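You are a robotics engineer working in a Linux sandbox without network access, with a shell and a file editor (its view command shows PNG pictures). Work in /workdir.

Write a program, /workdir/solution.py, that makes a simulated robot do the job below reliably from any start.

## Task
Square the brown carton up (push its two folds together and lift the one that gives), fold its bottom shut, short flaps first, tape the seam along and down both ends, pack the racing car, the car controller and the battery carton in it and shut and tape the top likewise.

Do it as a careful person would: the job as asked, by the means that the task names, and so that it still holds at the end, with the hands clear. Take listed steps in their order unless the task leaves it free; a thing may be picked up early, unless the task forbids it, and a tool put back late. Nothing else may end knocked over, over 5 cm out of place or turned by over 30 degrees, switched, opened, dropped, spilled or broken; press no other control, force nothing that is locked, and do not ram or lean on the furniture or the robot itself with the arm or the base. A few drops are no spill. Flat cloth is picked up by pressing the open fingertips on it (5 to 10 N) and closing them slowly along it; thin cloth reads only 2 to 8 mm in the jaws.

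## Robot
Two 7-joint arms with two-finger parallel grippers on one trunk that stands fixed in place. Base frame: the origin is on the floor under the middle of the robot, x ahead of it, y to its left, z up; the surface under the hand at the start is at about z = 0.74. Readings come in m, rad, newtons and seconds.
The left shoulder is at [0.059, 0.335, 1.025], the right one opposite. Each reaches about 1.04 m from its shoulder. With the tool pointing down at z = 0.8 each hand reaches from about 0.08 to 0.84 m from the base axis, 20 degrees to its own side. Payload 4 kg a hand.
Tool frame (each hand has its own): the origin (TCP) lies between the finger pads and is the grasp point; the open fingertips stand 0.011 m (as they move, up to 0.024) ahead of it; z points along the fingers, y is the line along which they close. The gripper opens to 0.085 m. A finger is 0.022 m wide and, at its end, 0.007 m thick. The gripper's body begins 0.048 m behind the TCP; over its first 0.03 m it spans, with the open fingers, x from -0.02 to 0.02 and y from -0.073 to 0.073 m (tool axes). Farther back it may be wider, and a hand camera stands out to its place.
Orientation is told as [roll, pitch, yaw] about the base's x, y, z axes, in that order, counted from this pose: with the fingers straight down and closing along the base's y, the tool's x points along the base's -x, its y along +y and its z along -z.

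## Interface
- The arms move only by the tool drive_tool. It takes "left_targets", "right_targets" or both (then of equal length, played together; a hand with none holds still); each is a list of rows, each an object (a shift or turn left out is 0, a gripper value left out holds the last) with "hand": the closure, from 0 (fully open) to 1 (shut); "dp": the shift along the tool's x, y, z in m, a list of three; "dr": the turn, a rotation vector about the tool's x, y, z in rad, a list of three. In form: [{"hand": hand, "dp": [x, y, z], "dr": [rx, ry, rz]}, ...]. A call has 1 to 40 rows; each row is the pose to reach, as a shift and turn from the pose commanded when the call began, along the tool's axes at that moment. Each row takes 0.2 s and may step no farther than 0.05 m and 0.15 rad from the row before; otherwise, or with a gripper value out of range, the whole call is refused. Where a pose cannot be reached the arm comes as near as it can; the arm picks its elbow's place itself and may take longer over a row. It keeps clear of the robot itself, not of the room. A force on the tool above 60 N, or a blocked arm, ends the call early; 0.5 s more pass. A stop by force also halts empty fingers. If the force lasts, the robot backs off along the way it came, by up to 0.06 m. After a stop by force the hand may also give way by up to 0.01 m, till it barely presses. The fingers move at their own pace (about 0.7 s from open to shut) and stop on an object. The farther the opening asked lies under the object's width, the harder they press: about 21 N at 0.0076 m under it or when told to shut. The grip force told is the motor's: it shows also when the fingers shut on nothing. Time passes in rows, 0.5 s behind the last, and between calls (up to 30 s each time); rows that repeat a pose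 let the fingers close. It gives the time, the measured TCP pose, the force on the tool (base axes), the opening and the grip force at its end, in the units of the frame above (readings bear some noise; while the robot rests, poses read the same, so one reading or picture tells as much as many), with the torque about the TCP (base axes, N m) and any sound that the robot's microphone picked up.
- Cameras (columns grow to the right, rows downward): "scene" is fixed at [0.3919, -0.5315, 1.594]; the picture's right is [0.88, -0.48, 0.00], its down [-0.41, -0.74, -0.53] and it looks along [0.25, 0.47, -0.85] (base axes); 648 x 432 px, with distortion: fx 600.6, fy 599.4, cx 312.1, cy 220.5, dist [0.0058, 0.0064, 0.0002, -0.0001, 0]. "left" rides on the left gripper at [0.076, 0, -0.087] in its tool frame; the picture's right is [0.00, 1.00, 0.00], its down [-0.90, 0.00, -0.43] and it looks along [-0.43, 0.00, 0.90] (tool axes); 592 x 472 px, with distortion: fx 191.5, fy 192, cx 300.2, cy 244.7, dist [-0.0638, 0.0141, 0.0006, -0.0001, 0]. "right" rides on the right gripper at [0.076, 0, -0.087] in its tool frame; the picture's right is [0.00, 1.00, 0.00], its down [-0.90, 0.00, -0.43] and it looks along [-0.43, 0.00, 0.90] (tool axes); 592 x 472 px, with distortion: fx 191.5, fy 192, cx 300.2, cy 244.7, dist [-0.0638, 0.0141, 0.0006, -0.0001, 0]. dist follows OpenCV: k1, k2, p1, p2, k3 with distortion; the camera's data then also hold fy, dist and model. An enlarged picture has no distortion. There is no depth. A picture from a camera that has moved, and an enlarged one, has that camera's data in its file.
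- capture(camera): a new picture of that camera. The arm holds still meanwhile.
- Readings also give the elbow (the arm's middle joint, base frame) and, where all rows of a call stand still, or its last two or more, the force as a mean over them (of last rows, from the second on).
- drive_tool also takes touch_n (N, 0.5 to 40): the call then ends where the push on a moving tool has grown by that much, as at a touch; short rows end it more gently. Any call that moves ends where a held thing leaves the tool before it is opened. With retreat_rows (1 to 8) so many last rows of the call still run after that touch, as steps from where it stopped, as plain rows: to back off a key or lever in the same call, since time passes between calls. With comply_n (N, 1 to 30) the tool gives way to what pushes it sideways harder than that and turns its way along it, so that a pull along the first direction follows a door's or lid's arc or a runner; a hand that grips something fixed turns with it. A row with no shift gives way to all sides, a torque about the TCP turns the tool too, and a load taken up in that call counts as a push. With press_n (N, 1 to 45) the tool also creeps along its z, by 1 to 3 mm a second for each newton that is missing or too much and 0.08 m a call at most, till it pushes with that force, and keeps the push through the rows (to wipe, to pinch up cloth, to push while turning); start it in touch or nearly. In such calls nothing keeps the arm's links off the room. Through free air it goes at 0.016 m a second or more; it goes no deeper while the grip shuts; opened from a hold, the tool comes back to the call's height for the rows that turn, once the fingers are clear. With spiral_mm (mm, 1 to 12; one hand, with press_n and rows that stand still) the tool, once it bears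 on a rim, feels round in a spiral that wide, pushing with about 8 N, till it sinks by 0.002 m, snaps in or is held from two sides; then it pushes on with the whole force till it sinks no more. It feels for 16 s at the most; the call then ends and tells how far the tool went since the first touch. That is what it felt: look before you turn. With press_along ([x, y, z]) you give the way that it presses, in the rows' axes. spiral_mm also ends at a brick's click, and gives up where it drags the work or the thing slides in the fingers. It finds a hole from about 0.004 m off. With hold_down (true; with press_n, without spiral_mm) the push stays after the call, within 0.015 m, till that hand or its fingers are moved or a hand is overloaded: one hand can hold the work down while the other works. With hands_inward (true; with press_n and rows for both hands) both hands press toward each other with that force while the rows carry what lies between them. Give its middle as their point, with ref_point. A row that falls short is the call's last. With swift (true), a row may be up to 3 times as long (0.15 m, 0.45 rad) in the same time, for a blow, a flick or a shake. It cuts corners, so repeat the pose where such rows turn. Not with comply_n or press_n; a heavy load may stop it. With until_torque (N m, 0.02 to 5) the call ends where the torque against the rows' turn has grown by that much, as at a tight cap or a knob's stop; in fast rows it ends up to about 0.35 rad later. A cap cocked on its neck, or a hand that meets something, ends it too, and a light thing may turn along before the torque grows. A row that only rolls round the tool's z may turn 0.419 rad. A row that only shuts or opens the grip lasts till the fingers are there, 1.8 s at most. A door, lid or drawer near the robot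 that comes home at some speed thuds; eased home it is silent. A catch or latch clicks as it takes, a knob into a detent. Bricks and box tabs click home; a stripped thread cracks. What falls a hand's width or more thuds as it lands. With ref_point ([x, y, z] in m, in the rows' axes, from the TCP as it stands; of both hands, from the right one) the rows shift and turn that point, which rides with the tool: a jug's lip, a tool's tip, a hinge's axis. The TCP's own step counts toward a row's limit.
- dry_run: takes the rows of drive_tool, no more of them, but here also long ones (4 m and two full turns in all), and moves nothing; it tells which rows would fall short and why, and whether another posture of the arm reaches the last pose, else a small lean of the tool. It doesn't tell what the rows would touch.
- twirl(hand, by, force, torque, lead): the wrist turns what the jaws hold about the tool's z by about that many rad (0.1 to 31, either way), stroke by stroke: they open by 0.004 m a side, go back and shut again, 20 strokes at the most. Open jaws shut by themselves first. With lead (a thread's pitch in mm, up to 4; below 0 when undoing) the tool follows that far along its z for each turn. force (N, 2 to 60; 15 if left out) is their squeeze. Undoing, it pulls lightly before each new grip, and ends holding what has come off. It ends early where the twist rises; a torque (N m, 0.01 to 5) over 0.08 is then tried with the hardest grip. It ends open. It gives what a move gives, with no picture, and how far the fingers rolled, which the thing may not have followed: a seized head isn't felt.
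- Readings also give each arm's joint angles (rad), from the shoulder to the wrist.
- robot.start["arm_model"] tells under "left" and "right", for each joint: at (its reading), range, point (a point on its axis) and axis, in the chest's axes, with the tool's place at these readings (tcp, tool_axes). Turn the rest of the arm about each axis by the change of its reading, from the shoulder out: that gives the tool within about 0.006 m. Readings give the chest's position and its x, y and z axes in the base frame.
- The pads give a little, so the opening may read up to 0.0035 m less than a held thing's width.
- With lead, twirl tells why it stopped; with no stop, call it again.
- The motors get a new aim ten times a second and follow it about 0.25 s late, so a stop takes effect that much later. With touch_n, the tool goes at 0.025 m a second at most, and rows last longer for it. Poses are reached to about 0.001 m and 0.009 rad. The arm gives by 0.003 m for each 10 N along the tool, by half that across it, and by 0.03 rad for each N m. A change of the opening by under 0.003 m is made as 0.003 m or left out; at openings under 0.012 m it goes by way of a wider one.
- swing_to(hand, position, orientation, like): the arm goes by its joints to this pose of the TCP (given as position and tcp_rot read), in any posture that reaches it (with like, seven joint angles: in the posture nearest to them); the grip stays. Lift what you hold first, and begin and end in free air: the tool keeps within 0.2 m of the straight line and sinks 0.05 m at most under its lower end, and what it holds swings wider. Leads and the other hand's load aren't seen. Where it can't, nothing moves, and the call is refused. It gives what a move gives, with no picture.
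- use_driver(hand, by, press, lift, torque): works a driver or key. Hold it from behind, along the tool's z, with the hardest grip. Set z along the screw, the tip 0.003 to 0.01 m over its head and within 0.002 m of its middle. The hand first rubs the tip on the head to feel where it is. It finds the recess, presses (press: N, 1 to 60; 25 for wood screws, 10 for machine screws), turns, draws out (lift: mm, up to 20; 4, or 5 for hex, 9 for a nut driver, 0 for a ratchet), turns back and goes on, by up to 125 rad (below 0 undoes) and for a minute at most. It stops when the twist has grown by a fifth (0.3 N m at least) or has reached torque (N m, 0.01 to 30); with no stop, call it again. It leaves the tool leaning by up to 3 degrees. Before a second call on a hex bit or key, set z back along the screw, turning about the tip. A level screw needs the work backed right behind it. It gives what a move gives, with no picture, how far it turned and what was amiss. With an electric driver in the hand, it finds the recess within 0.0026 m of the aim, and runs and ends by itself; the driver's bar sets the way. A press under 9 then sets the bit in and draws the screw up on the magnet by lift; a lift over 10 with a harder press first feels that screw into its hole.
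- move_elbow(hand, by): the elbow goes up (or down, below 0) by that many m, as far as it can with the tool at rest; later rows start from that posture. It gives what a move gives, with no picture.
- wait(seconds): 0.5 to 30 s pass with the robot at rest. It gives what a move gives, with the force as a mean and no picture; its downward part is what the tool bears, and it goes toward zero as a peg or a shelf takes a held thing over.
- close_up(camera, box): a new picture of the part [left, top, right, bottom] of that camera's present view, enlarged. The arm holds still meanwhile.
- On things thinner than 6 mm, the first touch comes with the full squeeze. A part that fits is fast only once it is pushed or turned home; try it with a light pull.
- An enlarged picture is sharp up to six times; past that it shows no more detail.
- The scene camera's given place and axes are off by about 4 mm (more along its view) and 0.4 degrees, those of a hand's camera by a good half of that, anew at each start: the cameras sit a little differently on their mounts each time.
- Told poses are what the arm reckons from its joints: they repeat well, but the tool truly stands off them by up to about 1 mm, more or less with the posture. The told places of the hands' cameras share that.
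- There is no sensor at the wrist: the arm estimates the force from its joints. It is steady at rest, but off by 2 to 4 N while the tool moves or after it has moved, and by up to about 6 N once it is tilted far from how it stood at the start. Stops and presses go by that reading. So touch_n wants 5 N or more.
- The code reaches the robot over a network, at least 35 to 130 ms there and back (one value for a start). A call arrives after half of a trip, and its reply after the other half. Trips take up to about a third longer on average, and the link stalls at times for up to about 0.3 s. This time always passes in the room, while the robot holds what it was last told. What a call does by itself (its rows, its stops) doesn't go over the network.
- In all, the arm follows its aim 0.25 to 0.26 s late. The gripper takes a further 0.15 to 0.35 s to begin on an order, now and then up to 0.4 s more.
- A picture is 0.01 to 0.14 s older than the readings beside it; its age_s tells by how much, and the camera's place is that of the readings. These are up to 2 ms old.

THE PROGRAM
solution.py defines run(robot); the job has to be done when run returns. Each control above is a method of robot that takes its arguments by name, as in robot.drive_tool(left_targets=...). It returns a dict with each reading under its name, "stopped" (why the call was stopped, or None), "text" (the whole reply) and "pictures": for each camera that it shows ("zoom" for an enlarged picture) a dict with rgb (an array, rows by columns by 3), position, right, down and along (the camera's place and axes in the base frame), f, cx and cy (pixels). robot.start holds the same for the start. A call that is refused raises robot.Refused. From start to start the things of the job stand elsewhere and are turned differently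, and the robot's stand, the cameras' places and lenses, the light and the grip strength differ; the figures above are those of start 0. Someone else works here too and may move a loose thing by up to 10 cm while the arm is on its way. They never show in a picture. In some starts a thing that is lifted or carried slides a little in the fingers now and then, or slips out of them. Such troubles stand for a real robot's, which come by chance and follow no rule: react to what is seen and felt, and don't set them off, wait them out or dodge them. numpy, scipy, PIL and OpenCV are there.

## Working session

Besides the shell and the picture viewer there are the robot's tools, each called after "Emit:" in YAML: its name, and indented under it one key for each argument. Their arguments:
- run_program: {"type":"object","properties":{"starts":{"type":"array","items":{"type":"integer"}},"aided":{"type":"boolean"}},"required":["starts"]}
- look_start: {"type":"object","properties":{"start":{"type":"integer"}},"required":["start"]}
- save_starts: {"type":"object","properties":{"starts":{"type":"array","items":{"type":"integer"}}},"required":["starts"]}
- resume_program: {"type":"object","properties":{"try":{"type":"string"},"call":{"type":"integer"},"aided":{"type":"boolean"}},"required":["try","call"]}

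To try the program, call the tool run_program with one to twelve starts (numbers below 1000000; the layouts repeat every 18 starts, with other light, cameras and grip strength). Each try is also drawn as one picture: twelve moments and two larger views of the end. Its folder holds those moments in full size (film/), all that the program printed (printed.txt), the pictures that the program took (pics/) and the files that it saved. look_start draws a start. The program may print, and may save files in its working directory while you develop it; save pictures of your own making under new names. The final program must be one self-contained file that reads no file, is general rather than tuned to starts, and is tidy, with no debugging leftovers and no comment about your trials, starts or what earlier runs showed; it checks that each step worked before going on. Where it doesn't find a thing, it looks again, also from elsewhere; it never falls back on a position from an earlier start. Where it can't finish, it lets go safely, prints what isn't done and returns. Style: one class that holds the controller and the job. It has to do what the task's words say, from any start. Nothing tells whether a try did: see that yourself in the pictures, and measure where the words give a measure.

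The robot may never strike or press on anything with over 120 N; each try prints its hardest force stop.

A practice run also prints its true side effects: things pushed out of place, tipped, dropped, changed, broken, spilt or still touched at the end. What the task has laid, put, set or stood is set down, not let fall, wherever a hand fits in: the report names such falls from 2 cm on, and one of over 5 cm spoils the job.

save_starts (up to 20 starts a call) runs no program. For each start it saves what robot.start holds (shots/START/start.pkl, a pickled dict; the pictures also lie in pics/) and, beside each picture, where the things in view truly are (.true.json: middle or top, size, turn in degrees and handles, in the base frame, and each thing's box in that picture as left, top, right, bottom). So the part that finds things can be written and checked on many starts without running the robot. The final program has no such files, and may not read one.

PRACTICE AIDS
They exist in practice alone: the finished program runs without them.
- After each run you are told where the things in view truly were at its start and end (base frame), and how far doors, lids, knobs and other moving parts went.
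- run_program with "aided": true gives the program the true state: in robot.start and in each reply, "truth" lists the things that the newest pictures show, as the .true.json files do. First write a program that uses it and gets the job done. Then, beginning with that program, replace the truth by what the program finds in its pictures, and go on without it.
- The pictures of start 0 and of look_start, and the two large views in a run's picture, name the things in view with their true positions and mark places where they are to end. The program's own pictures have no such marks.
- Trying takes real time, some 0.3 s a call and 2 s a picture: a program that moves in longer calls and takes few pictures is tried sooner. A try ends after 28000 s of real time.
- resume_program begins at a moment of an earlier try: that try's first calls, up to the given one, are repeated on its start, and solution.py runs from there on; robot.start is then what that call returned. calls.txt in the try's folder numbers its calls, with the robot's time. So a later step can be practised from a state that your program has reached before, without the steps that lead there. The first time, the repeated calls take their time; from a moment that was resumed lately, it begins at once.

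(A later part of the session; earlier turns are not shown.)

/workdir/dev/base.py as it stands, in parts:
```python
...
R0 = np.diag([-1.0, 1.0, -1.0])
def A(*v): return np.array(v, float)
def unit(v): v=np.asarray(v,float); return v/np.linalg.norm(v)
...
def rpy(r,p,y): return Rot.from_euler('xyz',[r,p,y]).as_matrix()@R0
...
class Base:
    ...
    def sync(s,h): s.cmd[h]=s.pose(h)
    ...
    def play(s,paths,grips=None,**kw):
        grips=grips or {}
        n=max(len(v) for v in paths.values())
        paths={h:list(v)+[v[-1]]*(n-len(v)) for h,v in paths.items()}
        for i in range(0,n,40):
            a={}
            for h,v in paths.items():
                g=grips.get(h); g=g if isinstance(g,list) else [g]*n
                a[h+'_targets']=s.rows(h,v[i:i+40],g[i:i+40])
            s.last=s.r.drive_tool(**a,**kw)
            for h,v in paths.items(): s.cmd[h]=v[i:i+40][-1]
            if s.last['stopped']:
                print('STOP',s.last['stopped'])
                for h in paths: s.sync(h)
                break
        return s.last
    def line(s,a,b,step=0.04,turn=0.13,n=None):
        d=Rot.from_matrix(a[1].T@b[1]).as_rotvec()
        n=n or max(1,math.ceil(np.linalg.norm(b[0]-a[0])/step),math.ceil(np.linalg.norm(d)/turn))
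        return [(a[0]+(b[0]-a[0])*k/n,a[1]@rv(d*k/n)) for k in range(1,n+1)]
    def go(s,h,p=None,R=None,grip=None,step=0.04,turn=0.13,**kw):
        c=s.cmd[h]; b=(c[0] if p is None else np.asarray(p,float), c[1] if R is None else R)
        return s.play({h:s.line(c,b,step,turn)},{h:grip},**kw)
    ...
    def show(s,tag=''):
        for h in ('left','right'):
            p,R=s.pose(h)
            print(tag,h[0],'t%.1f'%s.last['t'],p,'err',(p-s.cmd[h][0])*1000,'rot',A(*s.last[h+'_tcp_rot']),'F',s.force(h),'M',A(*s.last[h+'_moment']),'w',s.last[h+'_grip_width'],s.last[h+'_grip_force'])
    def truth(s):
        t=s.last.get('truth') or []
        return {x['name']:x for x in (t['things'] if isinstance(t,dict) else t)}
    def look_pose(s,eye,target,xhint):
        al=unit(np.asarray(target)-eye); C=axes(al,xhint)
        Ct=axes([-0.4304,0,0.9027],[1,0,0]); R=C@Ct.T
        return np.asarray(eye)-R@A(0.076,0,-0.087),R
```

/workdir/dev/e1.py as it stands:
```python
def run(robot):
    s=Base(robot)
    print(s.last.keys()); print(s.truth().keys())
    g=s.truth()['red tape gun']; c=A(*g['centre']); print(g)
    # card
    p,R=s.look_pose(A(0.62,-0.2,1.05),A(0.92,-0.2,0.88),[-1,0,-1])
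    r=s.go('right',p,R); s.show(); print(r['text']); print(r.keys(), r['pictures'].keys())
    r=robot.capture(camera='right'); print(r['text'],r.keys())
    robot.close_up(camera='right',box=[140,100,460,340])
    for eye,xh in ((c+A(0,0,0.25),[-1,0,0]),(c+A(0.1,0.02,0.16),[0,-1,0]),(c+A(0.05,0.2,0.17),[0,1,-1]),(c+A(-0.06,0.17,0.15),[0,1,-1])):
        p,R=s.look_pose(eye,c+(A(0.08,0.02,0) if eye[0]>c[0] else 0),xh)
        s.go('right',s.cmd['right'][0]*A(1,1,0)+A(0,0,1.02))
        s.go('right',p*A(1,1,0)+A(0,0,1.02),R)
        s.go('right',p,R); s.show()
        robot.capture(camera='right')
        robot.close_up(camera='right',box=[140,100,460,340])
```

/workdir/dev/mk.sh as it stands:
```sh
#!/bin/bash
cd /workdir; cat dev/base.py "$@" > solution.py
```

Emit:
run_program:
  starts: [0]
  aided: true

```text
start 0: the program ran to its end; ended at 20 s after 23 calls; force stops 0; side effects: none; picture: runs/002_start0/film.png
truly, at the start (base frame, m): racing car middle [0.758, 0.018, 0.758], turned 94.0 degrees; brown carton inside top [0.597, -0.063, 0.828], turned -178.0 degrees; car controller middle [0.68, 0.145, 0.756], turned -96.0 degrees; battery carton middle [0.83, 0.157, 0.766], turned -42.0 degrees; brown carton back top flap middle [0.431, -0.205, 0.752], turned to 0.0 degrees (shut 90.0, open 0.0); brown carton back wall middle [0.428, -0.112, 0.752], turned to 178.0 degrees (shut 90.0, open 0.0); brown carton front top flap middle [0.601, -0.201, 0.742], turned to 0.0 degrees (shut 90.0, open 0.0); brown carton left top flap middle [0.636, -0.196, 0.749], turned to 0.0 degrees (shut 90.0, open 0.0); brown carton left wall middle [0.633, -0.106, 0.749], turned to 2.0 degrees (shut 90.0, open 0.0); brown carton back bottom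 flap middle [0.426, -0.018, 0.752], turned to 0.0 degrees (shut 90.0, open 0.0); brown carton front bottom flap middle [0.596, -0.013, 0.742], turned to 0.0 degrees (shut 90.0, open 0.0); brown carton left bottom flap middle [0.631, -0.016, 0.749], turned to 0.0 degrees (shut 90.0, open 0.0); spoiler middle [0.665, 0.305, 0.771], turned -90.0 degrees; lamp bar middle [0.62, 0.378, 0.76], turned -90.0 degrees; red tape gun middle [0.679, -0.491, 0.769], turned 10.0 degrees
truly, at the end (base frame, m): brown carton middle [0.598, -0.107, 0.742], turned -178.0 degrees; racing car middle [0.758, 0.018, 0.758], turned 94.0 degrees; brown carton inside top [0.597, -0.063, 0.828], turned -178.0 degrees; car controller middle [0.68, 0.145, 0.756], turned -96.0 degrees; battery carton middle [0.83, 0.157, 0.766], turned -42.0 degrees; red tape gun middle [0.679, -0.491, 0.769], turned 10.0 degrees; brown carton left top flap middle [0.636, -0.196, 0.749], turned to 0.0 degrees (shut 90.0, open 0.0); brown carton front top flap middle [0.601, -0.201, 0.742], turned to 0.0 degrees (shut 90.0, open 0.0); brown carton back top flap middle [0.431, -0.205, 0.752], turned to 0.0 degrees (shut 90.0, open 0.0); brown carton back bottom flap middle [0.426, -0.018, 0.752], turned to 0.0 degrees (shut 90.0, open 0.0); brown carton left wall middle [0.633, -0.106, 0.749], turned to 2.0 degrees (shut 90.0, open 0.0); spoiler middle [0.665, 0.305, 0.771], turned -90.0 degrees; brown carton front bottom flap middle [0.596, -0.013, 0.742], turned to 0.0 degrees (shut 90.0, open 0.0); brown carton back wall middle [0.428, -0.112, 0.752], turned to 178.0 degrees (shut 90.0, open 0.0); brown carton left bottom flap middle [0.631, -0.016, 0.749], turned to 0.0 degrees (shut 90.0, open 0.0); lamp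 bar middle [0.62, 0.378, 0.76], turned -90.0 degrees
truly, parts that move: brown carton back top flap turns from 90 (shut) to 0 (open) degrees: 0 at the start, 0 to 0 on the way, 0 at the end; brown carton back wall turns from 90 (shut) to 0 (open) degrees: 178 at the start, 178 to 178 on the way, 178 at the end; brown carton front top flap turns from 90 (shut) to 0 (open) degrees: 0 at the start, 0 to 0 on the way, 0 at the end; brown carton left top flap turns from 90 (shut) to 0 (open) degrees: 0 at the start, 0 to 0 on the way, 0 at the end; brown carton left wall turns from 90 (shut) to 0 (open) degrees: 2 at the start, 2 to 2 on the way, 2 at the end; brown carton back bottom flap turns from 90 (shut) to 0 (open) degrees: 0 at the start, 0 to 0 on the way, 0 at the end; brown carton front bottom flap turns from 90 (shut) to 0 (open) degrees: 0 at the start, 0 to 0 on the way, 0 at the end; brown carton left bottom flap turns from 90 (shut) to 0 (open) degrees: 0 at the start, 0 to 0 on the way, 0 at the end
.7319 -0.1998  1.0229] err [-0.2421  0.2     0.6335] rot [ 0.003 -0.604 -0.003] F [ 1.2  0.3 -2.9] M [ 0.05  0.08 -0.26] w 0.0853 0.1
t: 1.8
left_position: [0.4317, 0.1583, 1.0773]
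left_tcp_rot: [0.0, 0.0, 0.0]
left_wrist_force: [-0.1, -0.2, 0.1]
left_moment: [0.01, 0.0, 0.02]
left_grip_width: 0.0853
left_grip_force: 0.0
left_joint angles: [-0.103, 0.316, -0.742, 1.466, 0.213, 1.442, 2.501]
left_elbow: [0.1852, 0.35, 1.4258]
right_position: [0.7319, -0.1998, 1.0229]
right_tcp_rot: [0.003, -0.604, -0.003]
right_wrist_force: [1.2, 0.3, -2.9]
right_moment: [0.05, 0.08, -0.26]
right_grip_width: 0.0853
right_grip_force: 0.1
right_joint angles: [-0.138, 0.646, -0.702, 1.358, 0.857, 0.812, 2.332]
right_elbow: [0.3071, -0.3708, 1.363]
right joints allow a turn about the tool's z of: [6.283, -0.873]
chest position: [-0.0, -0.0001, 1.0248]
chest axes: [[1.0, 0.0, 0.0001], [0.0, 1.0, 0.0], [-0.0001, 0.0, 1.0]]
dict_keys(['stopped', 'text', 't', 'left_position', 'left_tcp_rot', 'left_wrist_force', 'left_moment', 'left_grip_width', 'left_grip_force', 'left_joint angles', 'left_elbow', 'right_position', 'right_tcp_rot', 'right_wrist_force', 'right_moment', 'right_grip_width', 'right_grip_force', 'right_joint angles', 'right_elbow', "right joints allow a turn about the tool's z of", 'chest position', 'chest axes', 'truth', 'pictures']) dict_keys([])
taken dict_keys(['stopped', 'text', 'taken', 'truth', 'pictures'])
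 l t7.8 [0.4318 0.1583 1.0773] err [0.  0.  0.1] rot [0. 0. 0.] F [ 0.1  1.4 -1. ] M [-0.21  0.02 -0.1 ] w 0.0853 0.1
 r t7.8 [ 0.7599 -0.3689  0.9292] err [ 49.7413 122.1     21.4391] rot [ 0.    -0.002 -0.001] F [ 3.2 -0.4  1.9] M [ 0.04  0.48 -0.02] w 0.0853 0.1
 l t11.2 [0.4318 0.1583 1.0773] err [0.  0.  0.1] rot [0. 0. 0.] F [-0.7  1.2 -0.8] M [-0.19  0.    0.08] w 0.0853 0.0
 r t11.2 [ 0.7309 -0.3688  0.9902] err [-34.3025  71.0413 171.5801] rot [-0.049 -0.009  0.106] F [ 1.9 -0.4  0.4] M [0.   0.27 0.03] w 0.0853 0.1
 l t15.6 [0.4318 0.1582 1.0772] err [ 0.  -0.1  0. ] rot [0. 0. 0.] F [-0.3  0.7 -0.4] M [-0.12 -0.05 -0.01] w 0.0853 0.0
 r t15.6 [ 0.614  -0.3727  1.0021] err [-128.2745   19.9886  116.281 ] rot [-0.051 -0.016  0.113] F [ 2.6  0.6 -1.2] M [-0.14  0.43 -0.11] w 0.0853 0.0
 l t19.8 [0.4318 0.1582 1.0772] err [ 0.  -0.1  0. ] rot [0. 0. 0.] F [ 0.1 -0.4  0.6] M [ 0.03 -0.03  0.06] w 0.0853 0.1
 r t19.8 [ 0.6068 -0.3943  0.9933] err [-40.1779  28.0434 122.1721] rot [-0.042 -0.019  0.122] F [ 2.9 -0.7  1.7] M [ 0.25  0.42 -0.09] w 0.0853 0.1
```

```bash
cd /workdir/runs/002_start0; ls . pics film; cat calls.txt | cut -c1-300; head -c 1500 printed.txt
```

```text
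.:
calls.txt
film
film.png
pics
printed.txt
solution.py

film:
00_0s.png
01_0s.png
02_5s.png
03_5s.png
04_5s.png
05_11s.png
06_11s.png
07_17s.png
08_17s.png
09_17s.png
10_20s.png
11_20s.png

pics:
000_left.json
000_left.png
000_right.json
000_right.png
000_scene.json
000_scene.png
002_right.json
002_right.png
003_zoom.json
003_zoom.png
008_right.json
008_right.png
009_zoom.json
009_zoom.png
014_right.json
014_right.png
015_zoom.json
015_zoom.png
019_right.json
019_right.png
020_zoom.json
020_zoom.png
025_right.json
025_right.png
026_zoom.json
026_zoom.png
1 1.8 s drive_tool
2 1.9 s capture
3 2.0 s close_up
4 2.8 s drive_tool
5 5.3 s drive_tool
6 7.8 s drive_tool
7 7.8 s capture
8 8.0 s close_up
9 9.2 s drive_tool
10 10.2 s drive_tool
11 11.2 s drive_tool
12 11.3 s capture
13 11.5 s close_up
14 13.1 s drive_tool
15 13.9 s drive_tool
16 15.6 s drive_tool
17 15.7 s capture
18 15.8 s close_up
19 17.3 s drive_tool
20 18.1 s drive_tool
21 19.8 s drive_tool
22 19.9 s capture
23 20.1 s close_up
dict_keys(['stopped', 'text', 't', 'left_position', 'left_tcp_rot', 'left_wrist_force', 'left_moment', 'left_grip_width', 'left_grip_force', 'left_joint angles', 'left_elbow', 'right_position', 'right_tcp_rot', 'right_wrist_force', 'right_moment', 'right_grip_width', 'right_grip_force', 'right_joint angles', 'right_elbow', 'chest position', 'chest axes', 'truth', 'pictures', 'arm_model'])
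dict_keys(['racing car', 'brown carton inside', 'car controller', 'battery carton', 'brown carton back top flap', 'brown carton back wall', 'brown carton front top flap', 'brown carton left top flap', 'brown carton left wall', 'brown carton back bottom flap', 'brown carton front bottom flap', 'brown carton left bottom flap', 'spoiler', 'lamp bar', 'red tape gun'])
{'name': 'red tape gun', 'centre': [0.679, -0.491, 0.769], 'size': [0.307, 0.125, 0.058], 'yaw': 10.0, 'tilt': 0, 'foot_top_z': [0.74, 0.798], 'handles': [[0.59, -0.524, 0.769]]}
 l t1.8 [0.4317 0.1583 1.0773] err [-0.1  0.   0.1] rot [0. 0. 0.] F [-0.1 -0.2  0.1] M [0.01 0.   0.02] w 0.0853 0.0
 r t1.8 [ 0.7319 -0.1998  1.0229] err [-0.2421  0.2     0.6335] rot [ 0.003 -0.604 -0.003] F [ 1.2  0.3 -2.9] M [ 0.05  0.08 -0.26] w 0.0853 0.1
t: 1.8
left_position: [0.4317, 0.1583, 1.0773]
left_tcp_rot: [0.0, 0.0, 0.0]
left_wrist_force: [-0.1, -0.2, 0.1]
left_moment: [0.01, 0.0, 0.02]
left_grip_width: 0.0853
left_grip_force: 0.0
left_joint angles: [-0.103, 0.316, -0.742, 1.466, 0.213, 1.442, 2.501]
left_elbow: [0.1852, 0.35, 1.4258]
righ
```

View /workdir/runs/002_start0/film.png

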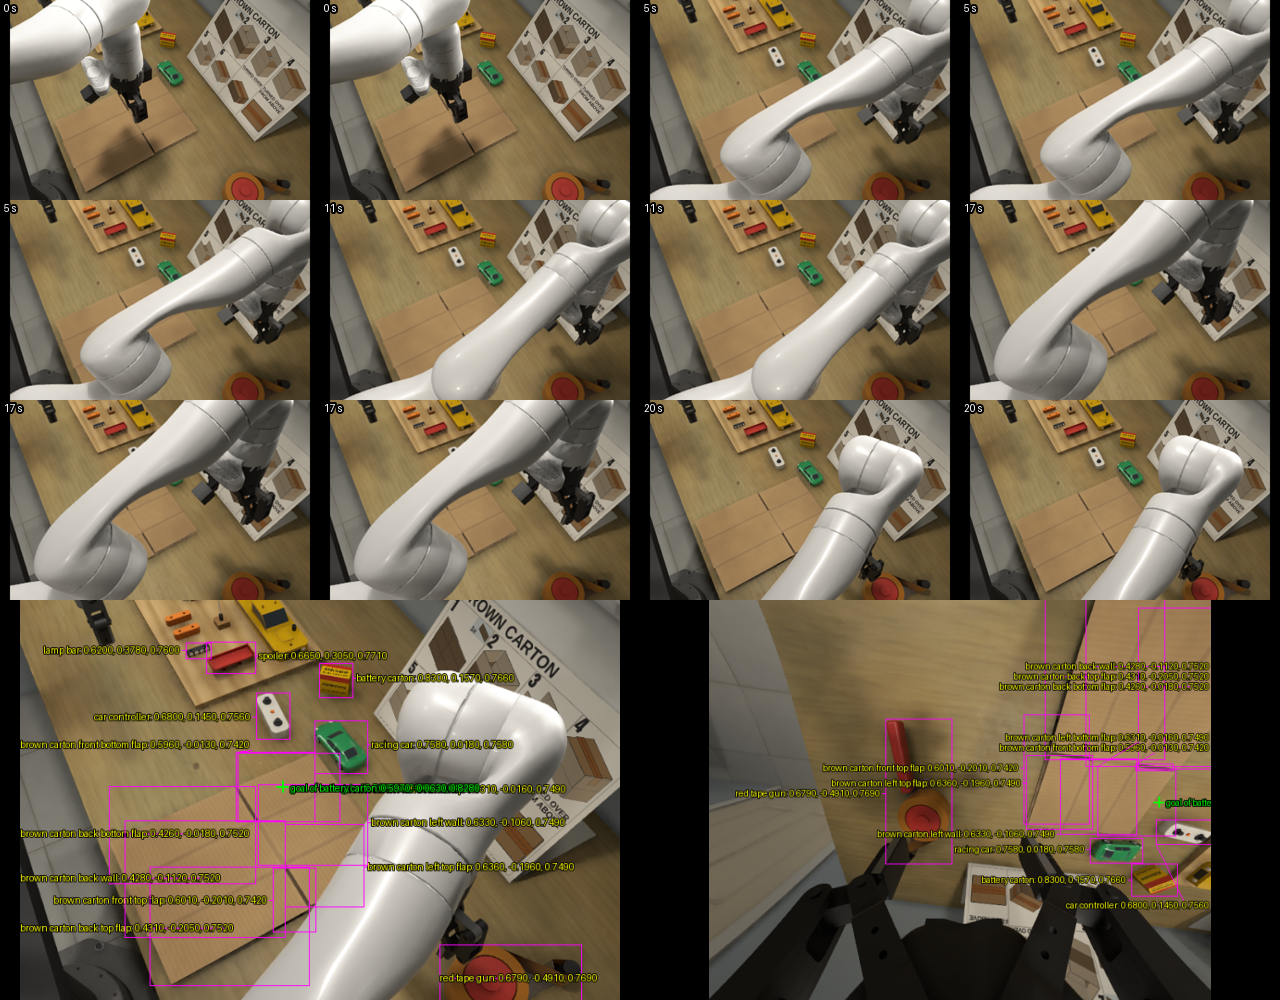

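```bash
cd /workdir; python3 - <<'EOF'
import re
s=open('dev/base.py').read()
s=s.replace("""            s.last=s.r.drive_tool(**a,**kw)
""","""            s.last=s.r.drive_tool(**a,**kw); s.note()
""")
s=s.replace("""    def line(""","""    def note(s):
        x=[l for l in s.last['text'].split('\\n') if not l.startswith(('left_','right_','chest','t:','truth'))and 'joints allow' not in l]
        if x: print('NOTE t%.1f'%s.last['t'],x)
    def line(""")
open('dev/base.py','w').write(s)
EOF
sed -i "s/s.show(); print(r\['text'\]); print(r.keys(), r\['pictures'\].keys())/s.show()/; s/print(s.last.keys()); print(s.truth().keys())//; s/; print(r\['text'\],r.keys())//" dev/e1.py
sed -i "s/s.go('right',p\*A(1,1,0)+A(0,0,1.02),R)/s.show('a');s.go('right',p*A(1,1,0)+A(0,0,1.02),R);s.show('b');print(s.last['right_joint angles'],s.last['right_elbow'])/" dev/e1.py
dev/mk.sh dev/e1.py
```

```text
(no output)
```

Emit:
run_program:
  starts: [0]
  aided: true

```text
start 0: the program ran to its end; ended at 20 s after 23 calls; force stops 0; side effects: none; picture: runs/003_start0/film.png
truly, at the start (base frame, m): racing car middle [0.758, 0.018, 0.758], turned 94.0 degrees; brown carton inside top [0.597, -0.063, 0.828], turned -178.0 degrees; car controller middle [0.68, 0.145, 0.756], turned -96.0 degrees; battery carton middle [0.83, 0.157, 0.766], turned -42.0 degrees; brown carton back top flap middle [0.431, -0.205, 0.752], turned to 0.0 degrees (shut 90.0, open 0.0); brown carton back wall middle [0.428, -0.112, 0.752], turned to 178.0 degrees (shut 90.0, open 0.0); brown carton front top flap middle [0.601, -0.201, 0.742], turned to 0.0 degrees (shut 90.0, open 0.0); brown carton left top flap middle [0.636, -0.196, 0.749], turned to 0.0 degrees (shut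 90.0, open 0.0); brown carton left wall middle [0.633, -0.106, 0.749], turned to 2.0 degrees (shut 90.0, open 0.0); brown carton back bottom flap middle [0.426, -0.018, 0.752], turned to 0.0 degrees (shut 90.0, open 0.0); brown carton front bottom flap middle [0.596, -0.013, 0.742], turned to 0.0 degrees (shut 90.0, open 0.0); brown carton left bottom flap middle [0.631, -0.016, 0.749], turned to 0.0 degrees (shut 90.0, open 0.0); spoiler middle [0.665, 0.305, 0.771], turned -90.0 degrees; lamp bar middle [0.62, 0.378, 0.76], turned -90.0 degrees; red tape gun middle [0.679, -0.491, 0.769], turned 10.0 degrees
truly, at the end (base frame, m): brown carton middle [0.598, -0.107, 0.742], turned -178.0 degrees; racing car middle [0.758, 0.018, 0.758], turned 94.0 degrees; brown carton inside top [0.597, -0.063, 0.828], turned -178.0 degrees; car controller middle [0.68, 0.145, 0.756], turned -96.0 degrees; battery carton middle [0.83, 0.157, 0.766], turned -42.0 degrees; red tape gun middle [0.679, -0.491, 0.769], turned 10.0 degrees; brown carton left top flap middle [0.636, -0.196, 0.749], turned to 0.0 degrees (shut 90.0, open 0.0); brown carton front top flap middle [0.601, -0.201, 0.742], turned to 0.0 degrees (shut 90.0, open 0.0); brown carton back top flap middle [0.431, -0.205, 0.752], turned to 0.0 degrees (shut 90.0, open 0.0); brown carton back bottom flap middle [0.426, -0.018, 0.752], turned to 0.0 degrees (shut 90.0, open 0.0); brown carton left wall middle [0.633, -0.106, 0.749], turned to 2.0 degrees (shut 90.0, open 0.0); spoiler middle [0.665, 0.305, 0.771], turned -90.0 degrees; brown carton front bottom flap middle [0.596, -0.013, 0.742], turned to 0.0 degrees (shut 90.0, open 0.0); brown carton back wall middle [0.428, -0.112, 0.752], turned to 178.0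 degrees (shut 90.0, open 0.0); brown carton left bottom flap middle [0.631, -0.016, 0.749], turned to 0.0 degrees (shut 90.0, open 0.0); lamp bar middle [0.62, 0.378, 0.76], turned -90.0 degrees
truly, parts that move: brown carton back top flap turns from 90 (shut) to 0 (open) degrees: 0 at the start, 0 to 0 on the way, 0 at the end; brown carton back wall turns from 90 (shut) to 0 (open) degrees: 178 at the start, 178 to 178 on the way, 178 at the end; brown carton front top flap turns from 90 (shut) to 0 (open) degrees: 0 at the start, 0 to 0 on the way, 0 at the end; brown carton left top flap turns from 90 (shut) to 0 (open) degrees: 0 at the start, 0 to 0 on the way, 0 at the end; brown carton left wall turns from 90 (shut) to 0 (open) degrees: 2 at the start, 2 to 2 on the way, 2 at the end; brown carton back bottom flap turns from 90 (shut) to 0 (open) degrees: 0 at the start, 0 to 0 on the way, 0 at the end; brown carton front bottom flap turns from 90 (shut) to 0 (open) degrees: 0 at the start, 0 to 0 on the way, 0 at the end; brown carton left bottom flap turns from 90 (shut) to 0 (open) degrees: 0 at the start, 0 to 0 on the way, 0 at the end
] rot [0. 0. 0.] F [-0.7  1.2 -0.8] M [-0.19  0.    0.08] w 0.0853 0.0
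 r t11.2 [ 0.7309 -0.3688  0.9902] err [-34.3025  71.0413 171.5801] rot [-0.049 -0.009  0.106] F [ 1.9 -0.4  0.4] M [0.   0.27 0.03] w 0.0853 0.1
NOTE t13.1 ['right hand out of reach, approached as far as the arm can: row 5 (row 5: joint 6, 7 at its end (1 is at the shoulder); short by 0.012 m and 0.0 rad)']
a l t13.1 [0.4318 0.1583 1.0771] err [ 0.   0.  -0.1] rot [0. 0. 0.] F [-0.9  1.2 -0.9] M [-0.21 -0.1   0.02] w 0.0853 0.1
a r t13.1 [ 0.6591 -0.3501  1.1281] err [-106.1025   89.7413  108.1   ] rot [-0.049 -0.014  0.104] F [ 0.8 -0.8 -0.7] M [ 0.15  0.02 -0.04] w 0.0853 0.1
NOTE t13.9 ['right hand out of reach, approached as far as the arm can: row 1 (row 1: joint 6, 7 at its end (1 is at the shoulder); short by 0.003 m and 0.105 rad)']
b l t13.9 [0.4318 0.1583 1.0773] err [0.  0.  0.1] rot [0. 0. 0.] F [-0.8  1.1 -0.9] M [-0.2  -0.09  0.02] w 0.0853 0.0
b r t13.9 [ 0.6589 -0.3495  1.1273] err [-83.3745  43.1886 107.3   ] rot [-0.049 -0.014  0.114] F [ 1.9  0.1 -0.4] M [-0.02  0.3  -0.11] w 0.0853 0.0
[-0.173, 0.923, -1.232, 0.36, 1.079, 2.053, 3.068] [0.385, -0.397, 1.2829]
 l t15.6 [0.4318 0.1582 1.0772] err [ 0.  -0.1  0. ] rot [0. 0. 0.] F [-0.3  0.7 -0.4] M [-0.12 -0.05 -0.01] w 0.0853 0.0
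 r t15.6 [ 0.614  -0.3727  1.0021] err [-128.2745   19.9886  116.281 ] rot [-0.051 -0.016  0.113] F [ 2.6  0.6 -1.2] M [-0.14  0.43 -0.11] w 0.0853 0.0
a l t17.3 [0.4317 0.1582 1.0773] err [-0.1 -0.1  0.1] rot [0. 0. 0.] F [ 0.1  0.7 -0.4] M [-0.12  0.02 -0.01] w 0.0853 0.1
a r t17.3 [ 0.6578 -0.3499  1.1279] err [-84.4745  42.7886 107.9   ] rot [-0.045 -0.014  0.113] F [ 1.8 -1.4 -0.4] M [ 0.3   0.25 -0.06] w 0.0853 0.1
NOTE t18.1 ['right hand out of reach, approached as far as the arm can: row 1 (row 1: joint 6, 7 at its end (1 is at the shoulder); short by 0.028 m and 0.035 rad)']
b l t18.1 [0.4318 0.1582 1.0772] err [ 0.  -0.1  0. ] rot [0. 0. 0.] F [-0.1  0.8  0.4] M [-0.15 -0.01 -0.03] w 0.0853 0.0
b r t18.1 [ 0.6596 -0.3543  1.1267] err [ 12.6221  68.0434 106.7   ] rot [-0.04  -0.019  0.122] F [ 2.5 -1.1 -0.3] M [ 0.21  0.36 -0.06] w 0.0853 0.2
[-0.194, 0.932, -1.304, 0.372, 1.127, 2.054, 3.07] [0.386, -0.4041, 1.281]
 l t19.8 [0.4318 0.1582 1.0772] err [ 0.  -0.1  0. ] rot [0. 0. 0.] F [ 0.1 -0.4  0.6] M [ 0.03 -0.03  0.06] w 0.0853 0.1
 r t19.8 [ 0.6068 -0.3943  0.9933] err [-40.1779  28.0434 122.1721] rot [-0.042 -0.019  0.122] F [ 2.9 -0.7  1.7] M [ 0.25  0.42 -0.09] w 0.0853 0.1
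```

View /workdir/runs/002_start0/pics/003_zoom.png

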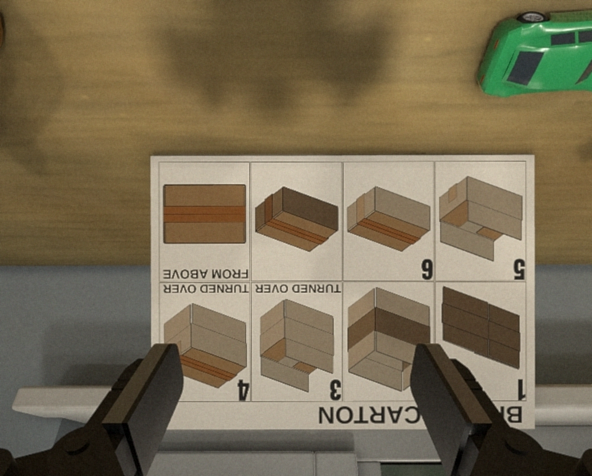

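```bash
cd /workdir; cat > dev/kin.py <<'EOF'
class Kin:
    def __init__(s,m,chest,cax):
        C=np.array(cax).T
        s.at=np.array(m['at']); s.lim=np.array(m['range'])
        s.pt=np.array(m['point'])@C.T+chest; s.ax=np.array([unit(a) for a in m['axis']])@C.T
        s.p=C@np.array(m['tcp'])+chest
        u,_,vt=np.linalg.svd(C@np.array(m['tool_axes']).T); s.R=u@vt
        s.K=[np.array([[0,-a[2],a[1]],[a[2],0,-a[0]],[-a[1],a[0],0]]) for a in s.ax]; s.K2=[k@k for k in s.K]
    def fk(s,q):
        R=np.eye(3); t=np.zeros(3); P=np.empty((7,3)); W=np.empty((7,3)); I=np.eye(3)
        for i in range(7):
            P[i]=R@s.pt[i]+t; W[i]=R@s.ax[i]; d=q[i]-s.at[i]
            Ri=I+math.sin(d)*s.K[i]+(1-math.cos(d))*s.K2[i]
            t=t+R@(s.pt[i]-Ri@s.pt[i]); R=R@Ri
        return R@s.p+t,R@s.R,P,W
    def ik(s,p,R,q0,margin=0.05,it=60):
        q=np.array(q0,float); lo,hi=s.lim[:,0]+margin,s.lim[:,1]-margin
        for _ in range(it):
            pp,RR,P,W=s.fk(q)
            e=np.r_[p-pp,0.3*Rot.from_matrix(R@RR.T).as_rotvec()]
            n=np.linalg.norm(e)
            if n<2e-4: break
            J=np.vstack([np.cross(W,pp-P).T,0.3*W.T])
            dq=J.T@np.linalg.solve(J@J.T+(1e-4+0.02*n*n)*np.eye(6),e)
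            stuck=((q<=lo)&(dq<0))|((q>=hi)&(dq>0))
            if stuck.any():
                J[:,stuck]=0; dq=J.T@np.linalg.solve(J@J.T+(1e-4+0.02*n*n)*np.eye(6),e)
            q=np.clip(q+dq*min(1,0.5/max(abs(dq).max(),1e-9)),lo,hi)
        return q,n
    def best(s,p,R,q0):
        out=[]
        for d7 in (0,-2,-4,2,4):
            for d3 in (0,0.6):
                q=np.array(q0,float); q[6]=np.clip(q[6]+d7,-2.9,2.9); q[2]+=d3
                q,n=s.ik(p,R,q,0.1)
                if n<1e-3: out.append((np.abs(q-q0)@A(1,1,1,1,1,1,0.2),q))
        return min(out,key=lambda x:x[0])[1] if out else None
def swing(s,h,p,R,like=None):
    if not hasattr(s,'kin'):
        st=s.r.start; s.kin={k:Kin(st['arm_model'][k],A(*st['chest position']),st['chest axes']) for k in ('left','right')}
    q=s.kin[h].best(np.asarray(p),R,A(*s.last[h+'_joint angles']) if like is None else like)
    if q is None: print('no ik',p); return False
    try: s.last=s.r.swing_to(hand=h,position=list(map(float,p)),orientation=Rot.from_matrix(R@R0.T).as_euler('xyz').tolist(),like=q.tolist())
    except s.r.Refused as e: print('refused',e); return False
    s.note(); s.sync(h); print('swing',q,s.last[h+'_joint angles']); return True
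EOF
cat > dev/e1.py <<'EOF'
def run(robot):
    s=Base(robot)
    g=s.truth()['red tape gun']; c=A(*g['centre']); print(g)
    a=math.radians(g['yaw']); u=A(math.cos(a),math.sin(a),0); v=A(-u[1],u[0],0); Z=A(0,0,1)
    for eye,tg,xh in ((c+0.2*Z,c,-u),(c+0.17*Z+0.1*u,c+0.08*u,v),(c+0.14*Z+0.12*v+0.04*u,c+0.04*u+0.03*v-0.0*Z,v-Z),(c+0.045*Z+0.2*v+0.05*u,c+0.05*u+0.0*Z,v*0.1-Z),(c+0.15*Z-0.13*v+0.08*u,c+0.08*u,-v-Z)):
        p,R=s.look_pose(eye,tg,xh)
        print(p,R)
        s.go('right',s.cmd['right'][0]*A(1,1,0)+A(0,0,0.97))
        if swing(s,'right',p*A(1,1,0)+A(0,0,0.97),R):
            s.go('right',p,R); s.show()
            robot.capture(camera='right')
            robot.close_up(camera='right',box=[150,125,450,365])
EOF
dev/mk.sh dev/kin.py dev/e1.py
```

```text
(no output)
```

Emit:
run_program:
  starts: [9]
  aided: true

```text
start 9: the program ran to its end; ended at 35 s after 17 calls; force stops 0; side effects: none; picture: runs/004_start9/film.png
truly, at the start (base frame, m): racing car middle [0.49, -0.033, 0.758], turned -116.0 degrees; brown carton inside top [0.614, -0.191, 0.828], turned -108.0 degrees; car controller middle [0.821, 0.06, 0.756], turned 111.0 degrees; battery carton middle [0.692, 0.096, 0.766], turned 150.0 degrees; brown carton back bottom flap middle [0.513, -0.336, 0.752], turned to 0.0 degrees (shut 90.0, open 0.0); brown carton right bottom flap middle [0.506, -0.371, 0.745], turned to -0.0 degrees (shut 90.0, open 0.0); brown carton back wall middle [0.602, -0.366, 0.752], turned to 178.0 degrees (shut 90.0, open 0.0); spoiler middle [0.615, 0.205, 0.771], turned -90.0 degrees; red tape gun middle [0.514, -0.572, 0.769], turned -3.0 degrees; brown carton back top flap middle [0.691, -0.396, 0.752], turned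 to 0.0 degrees (shut 90.0, open 0.0); lamp bar middle [0.57, 0.278, 0.76], turned -90.0 degrees; brown carton front bottom flap middle [0.567, -0.175, 0.742], turned to 0.0 degrees (shut 90.0, open 0.0); brown carton left bottom flap middle [0.582, -0.143, 0.749], turned to 0.0 degrees (shut 90.0, open 0.0); brown carton left wall middle [0.667, -0.172, 0.749], turned to 2.0 degrees (shut 90.0, open 0.0); bumper middle [0.57, 0.342, 0.762], turned -90.0 degrees; aerial tube middle [0.65, 0.335, 0.818], turned -90.0 degrees
truly, at the end (base frame, m): racing car middle [0.49, -0.033, 0.758], turned -116.0 degrees; brown carton inside top [0.614, -0.191, 0.828], turned -108.0 degrees; car controller middle [0.821, 0.06, 0.756], turned 111.0 degrees; battery carton middle [0.692, 0.096, 0.766], turned 150.0 degrees; red tape gun middle [0.514, -0.572, 0.769], turned -3.0 degrees; brown carton right top flap middle [0.676, -0.428, 0.745], turned to -0.0 degrees (shut 90.0, open 0.0); brown carton back top flap middle [0.691, -0.396, 0.752], turned to 0.0 degrees (shut 90.0, open 0.0); brown carton back wall middle [0.602, -0.366, 0.752], turned to 178.0 degrees (shut 90.0, open 0.0); brown carton right bottom flap middle [0.506, -0.371, 0.745], turned to -0.0 degrees (shut 90.0, open 0.0); brown carton back bottom flap middle [0.513, -0.336, 0.752], turned to 0.0 degrees (shut 90.0, open 0.0); spoiler middle [0.615, 0.205, 0.771], turned -90.0 degrees; lamp bar middle [0.57, 0.278, 0.76], turned -90.0 degrees; bumper middle [0.57, 0.342, 0.762], turned -90.0 degrees; aerial tube middle [0.65, 0.335, 0.818], turned -90.0 degrees; brown carton left bottom flap middle [0.582, -0.143, 0.749], turned to 0.0 degrees (shut 90.0, open 0.0); bumper middle [0.57, 0.392, 0.762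], turned -90.0 degrees
truly, parts that move: brown carton back bottom flap turns from 90 (shut) to 0 (open) degrees: 0 at the start, 0 to 0 on the way, 0 at the end; brown carton right bottom flap turns from 90 (shut) to 0 (open) degrees: -0 at the start, -0 to -0 on the way, -0 at the end; brown carton back wall turns from 90 (shut) to 0 (open) degrees: 178 at the start, 178 to 178 on the way, 178 at the end; brown carton back top flap turns from 90 (shut) to 0 (open) degrees: 0 at the start, 0 to 0 on the way, 0 at the end; brown carton front bottom flap turns from 90 (shut) to 0 (open) degrees: 0 at the start, 0 to 0 on the way, 0 at the end; brown carton left bottom flap turns from 90 (shut) to 0 (open) degrees: 0 at the start, 0 to 0 on the way, 0 at the end; brown carton left wall turns from 90 (shut) to 0 (open) degrees: 2 at the start, 2 to 2 on the way, 2 at the end; brown carton front top flap turns from 90 (shut) to 0 (open) degrees: 0 at the start, 0 to 0 on the way, 0 at the end
{'name': 'red tape gun', 'centre': [0.514, -0.572, 0.769], 'size': [0.307, 0.125, 0.058], 'yaw': -3.0, 'tilt': 0, 'foot_top_z': [0.74, 0.798], 'handles': [[0.419, -0.585, 0.769]]}
[ 0.5451 -0.5736  0.8578] [[-0.9014  0.0523 -0.4298]
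 [ 0.0472  0.9986  0.0225]
 [ 0.4304  0.     -0.9026]]
no ik [ 0.5451 -0.5736  0.97  ]
[ 0.5993 -0.6077  0.8285] [[ 0.0975  0.9918 -0.0828]
 [ 0.8988 -0.052   0.4353]
 [ 0.4274 -0.1168 -0.8965]]
no ik [ 0.5993 -0.6077  0.97  ]
[ 0.5557 -0.5405  0.8323] [[ 0.0519  0.9986 -0.0066]
 [ 0.9907 -0.0523 -0.1259]
 [-0.1261  0.     -0.992 ]]
swing [ 0.1416  0.6824  0.8829  1.3452 -0.4205  1.2734  2.2317] [0.141, 0.684, 0.883, 1.342, -0.421, 1.278, 2.227]
 l t18.9 [0.4484 0.1018 1.0305] err [-0.1  0.   0.1] rot [0. 0. 0.] F [ 0.  -0.8 -0.7] M [ 0.17  0.05 -0.03] w 0.0851 0.1
 r t18.9 [ 0.5555 -0.5414  0.8333] err [-0.2056 -0.8971  1.0227] rot [ 0.002 -0.124 -1.618] F [-0.6  2.2  1.5] M [-0.29 -0.11  0.  ] w 0.0851 0.0
[ 0.5684 -0.4901  0.82  ] [[ 0.0323  0.9986 -0.0411]
 [ 0.6172 -0.0523 -0.7851]
 [-0.7862  0.     -0.618 ]]
swing [0.6916 0.8875 0.9989 1.5145 0.2271 1.0265 1.4761] [0.672, 0.866, 0.951, 1.513, 0.271, 1.035, 1.44]
 l t25.0 [0.4485 0.1018 1.0305] err [0.  0.  0.1] rot [0. 0. 0.] F [ 0.2  0.6 -1.1] M [0.13 0.05 0.  ] w 0.0851 0.1
 r t25.0 [ 0.5681 -0.4911  0.8192] err [-0.2609 -1.0016 -0.7804] rot [-0.002 -0.911 -1.621] F [-1.7 -0.8  0.1] M [ 0.06 -0.23  0.34] w 0.0851 0.1
[ 0.5921 -0.6097  0.8553] [[-0.0505 -0.9986  0.0139]
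 [-0.9627  0.0523  0.2656]
 [-0.2659  0.     -0.964 ]]
swing [-0.3161  0.9751  0.925   0.7781 -0.9036  1.8229 -0.7385] [-0.333, 0.96, 0.853, 0.778, -0.85, 1.801, -0.757]
 l t34.8 [0.4484 0.1019 1.0304] err [-0.1  0.1  0. ] rot [0. 0. 0.] F [0.1 0.  0.5] M [0.   0.01 0.04] w 0.0851 0.0
 r t34.8 [ 0.5917 -0.6101  0.8556] err [-0.4319 -0.3593  0.2554] rot [-0.002 -0.27   1.518] F [-1.1  0.7  2.2] M [-0.29 -0.05 -0.19] w 0.0851 0.1
```

```bash
cd /workdir; cat > dev/mont.py <<'EOF'
import sys
from PIL import Image, ImageDraw
# usage: mont.py out cols scale files...
out,cols,sc=sys.argv[1],int(sys.argv[2]),float(sys.argv[3]); fs=sys.argv[4:]
ims=[Image.open(f).convert('RGB') for f in fs]
ims=[i.resize((int(i.width*sc),int(i.height*sc)),Image.LANCZOS) for i in ims]
w=max(i.width for i in ims);h=max(i.height for i in ims)
W=Image.new('RGB',(w*min(cols,len(ims)),h*((len(ims)+cols-1)//cols)))
for k,(i,f) in enumerate(zip(ims,fs)):
    ImageDraw.Draw(i).text((3,3),f.split('/')[-1][:-4],fill=(255,255,0)); W.paste(i,((k%cols)*w,(k//cols)*h))
W.save(out)
EOF
ls runs/004_start9/pics; python3 dev/mont.py tmp/m.png 3 1 runs/004_start9/pics/*zoom.png
```

```text
000_left.json
000_left.png
000_right.json
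000_right.png
000_scene.json
000_scene.png
007_right.json
007_right.png
008_zoom.json
008_zoom.png
013_right.json
013_right.png
014_zoom.json
014_zoom.png
019_right.json
019_right.png
020_zoom.json
020_zoom.png
```

View /workdir/tmp/m.png

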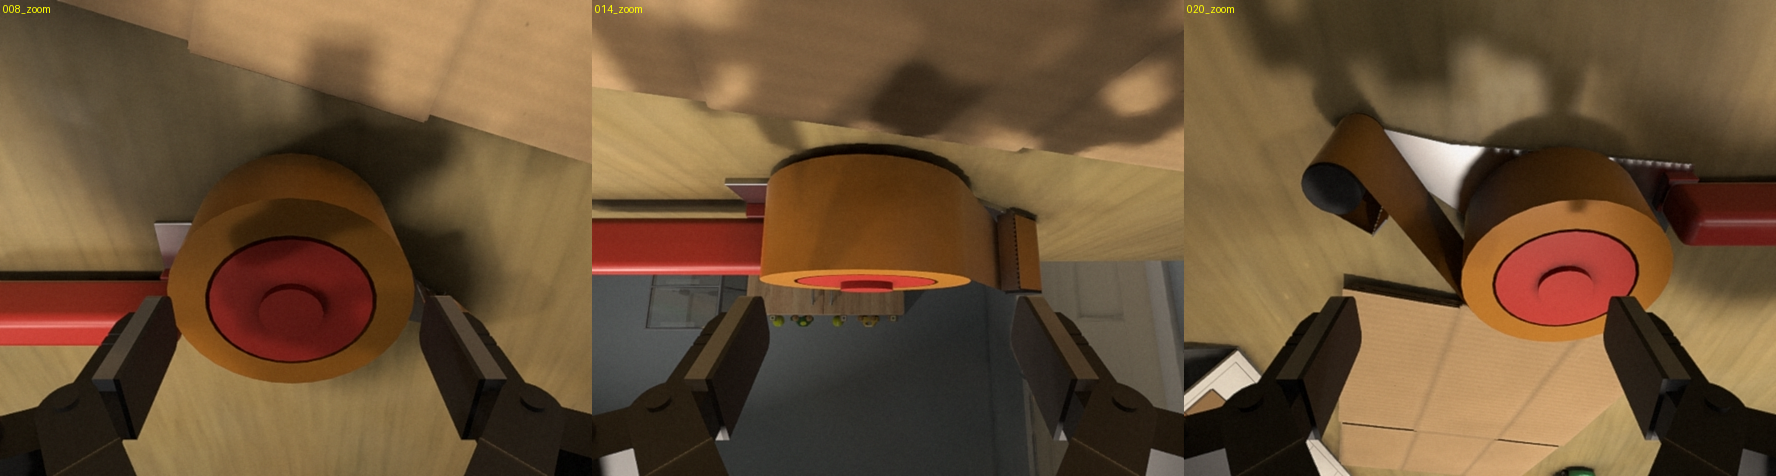

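```bash
cd /workdir; cat >> dev/base.py <<'EOF'
def project(pic,P):
    d=np.atleast_2d(P)-pic['position']; z=d@pic['along']; x=d@pic['right']/z; y=d@pic['down']/z
    k1,k2,p1,p2,k3=pic.get('dist',np.zeros(5)) if pic.get('dist') is not None else np.zeros(5)
    r2=x*x+y*y; f=1+k1*r2+k2*r2**2+k3*r2**3
    xd=x*f+2*p1*x*y+p2*(r2+2*x*x); yd=y*f+p1*(r2+2*y*y)+2*p2*x*y
    return np.column_stack([pic['f']*xd+pic['cx'],(pic.get('fy') or pic['f'])*yd+pic['cy']])
def zoom_at(s,cam,P,half):
    pic=s.r.capture(camera=cam)['pictures'][cam]
    u,v=project(pic,P)[0]; H,W=pic['rgb'].shape[:2]; hv=half*H/W
    u=np.clip(u,half,W-half); v=np.clip(v,hv,H-hv)
    return s.r.close_up(camera=cam,box=[int(u-half),int(v-hv),int(u+half),int(v+hv)])['pictures']['zoom']
EOF
cat > dev/e1.py <<'EOF'
def run(robot):
    s=Base(robot)
    g=s.truth()['red tape gun']; c=A(*g['centre']); print(g)
    a=math.radians(g['yaw']); u=A(math.cos(a),math.sin(a),0); v=A(-u[1],u[0],0); Z=A(0,0,1)
    cam=A(0.076,0,-0.087)
    head=c+0.125*u-0.01*v
    def view(eye,R,pts):
        p=eye-R@cam
        s.go('right',p,R); s.show()
        for P,h in pts: zoom_at(s,'right',P,h)
    R=rpy(0,0,a)
    view(c+0.25*Z,R,[(c,170)])
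    view(c-0.09*u+0.2*Z,R,[(c-0.09*u,120)])
    view(head+0.16*Z,R,[(head,70)])
    s.go('right',s.cmd['right'][0]+0.03*Z)
    R=rpy(0,-0.5,a-1.57)
    if swing(s,'right',head+0.15*v+0.17*Z-R@cam,R):
        view(head+0.15*v+0.10*Z,R,[(head,70)])
        view(head+0.10*v+0.06*u+0.10*Z,rpy(0,-0.5,a-2.0),[(head,70)])
        view(c+0.2*v-0.08*u+0.08*Z,rpy(0,-0.7,a-1.57),[(c-0.08*u,120)])
EOF
dev/mk.sh dev/kin.py dev/e1.py
```

```text
(no output)
```

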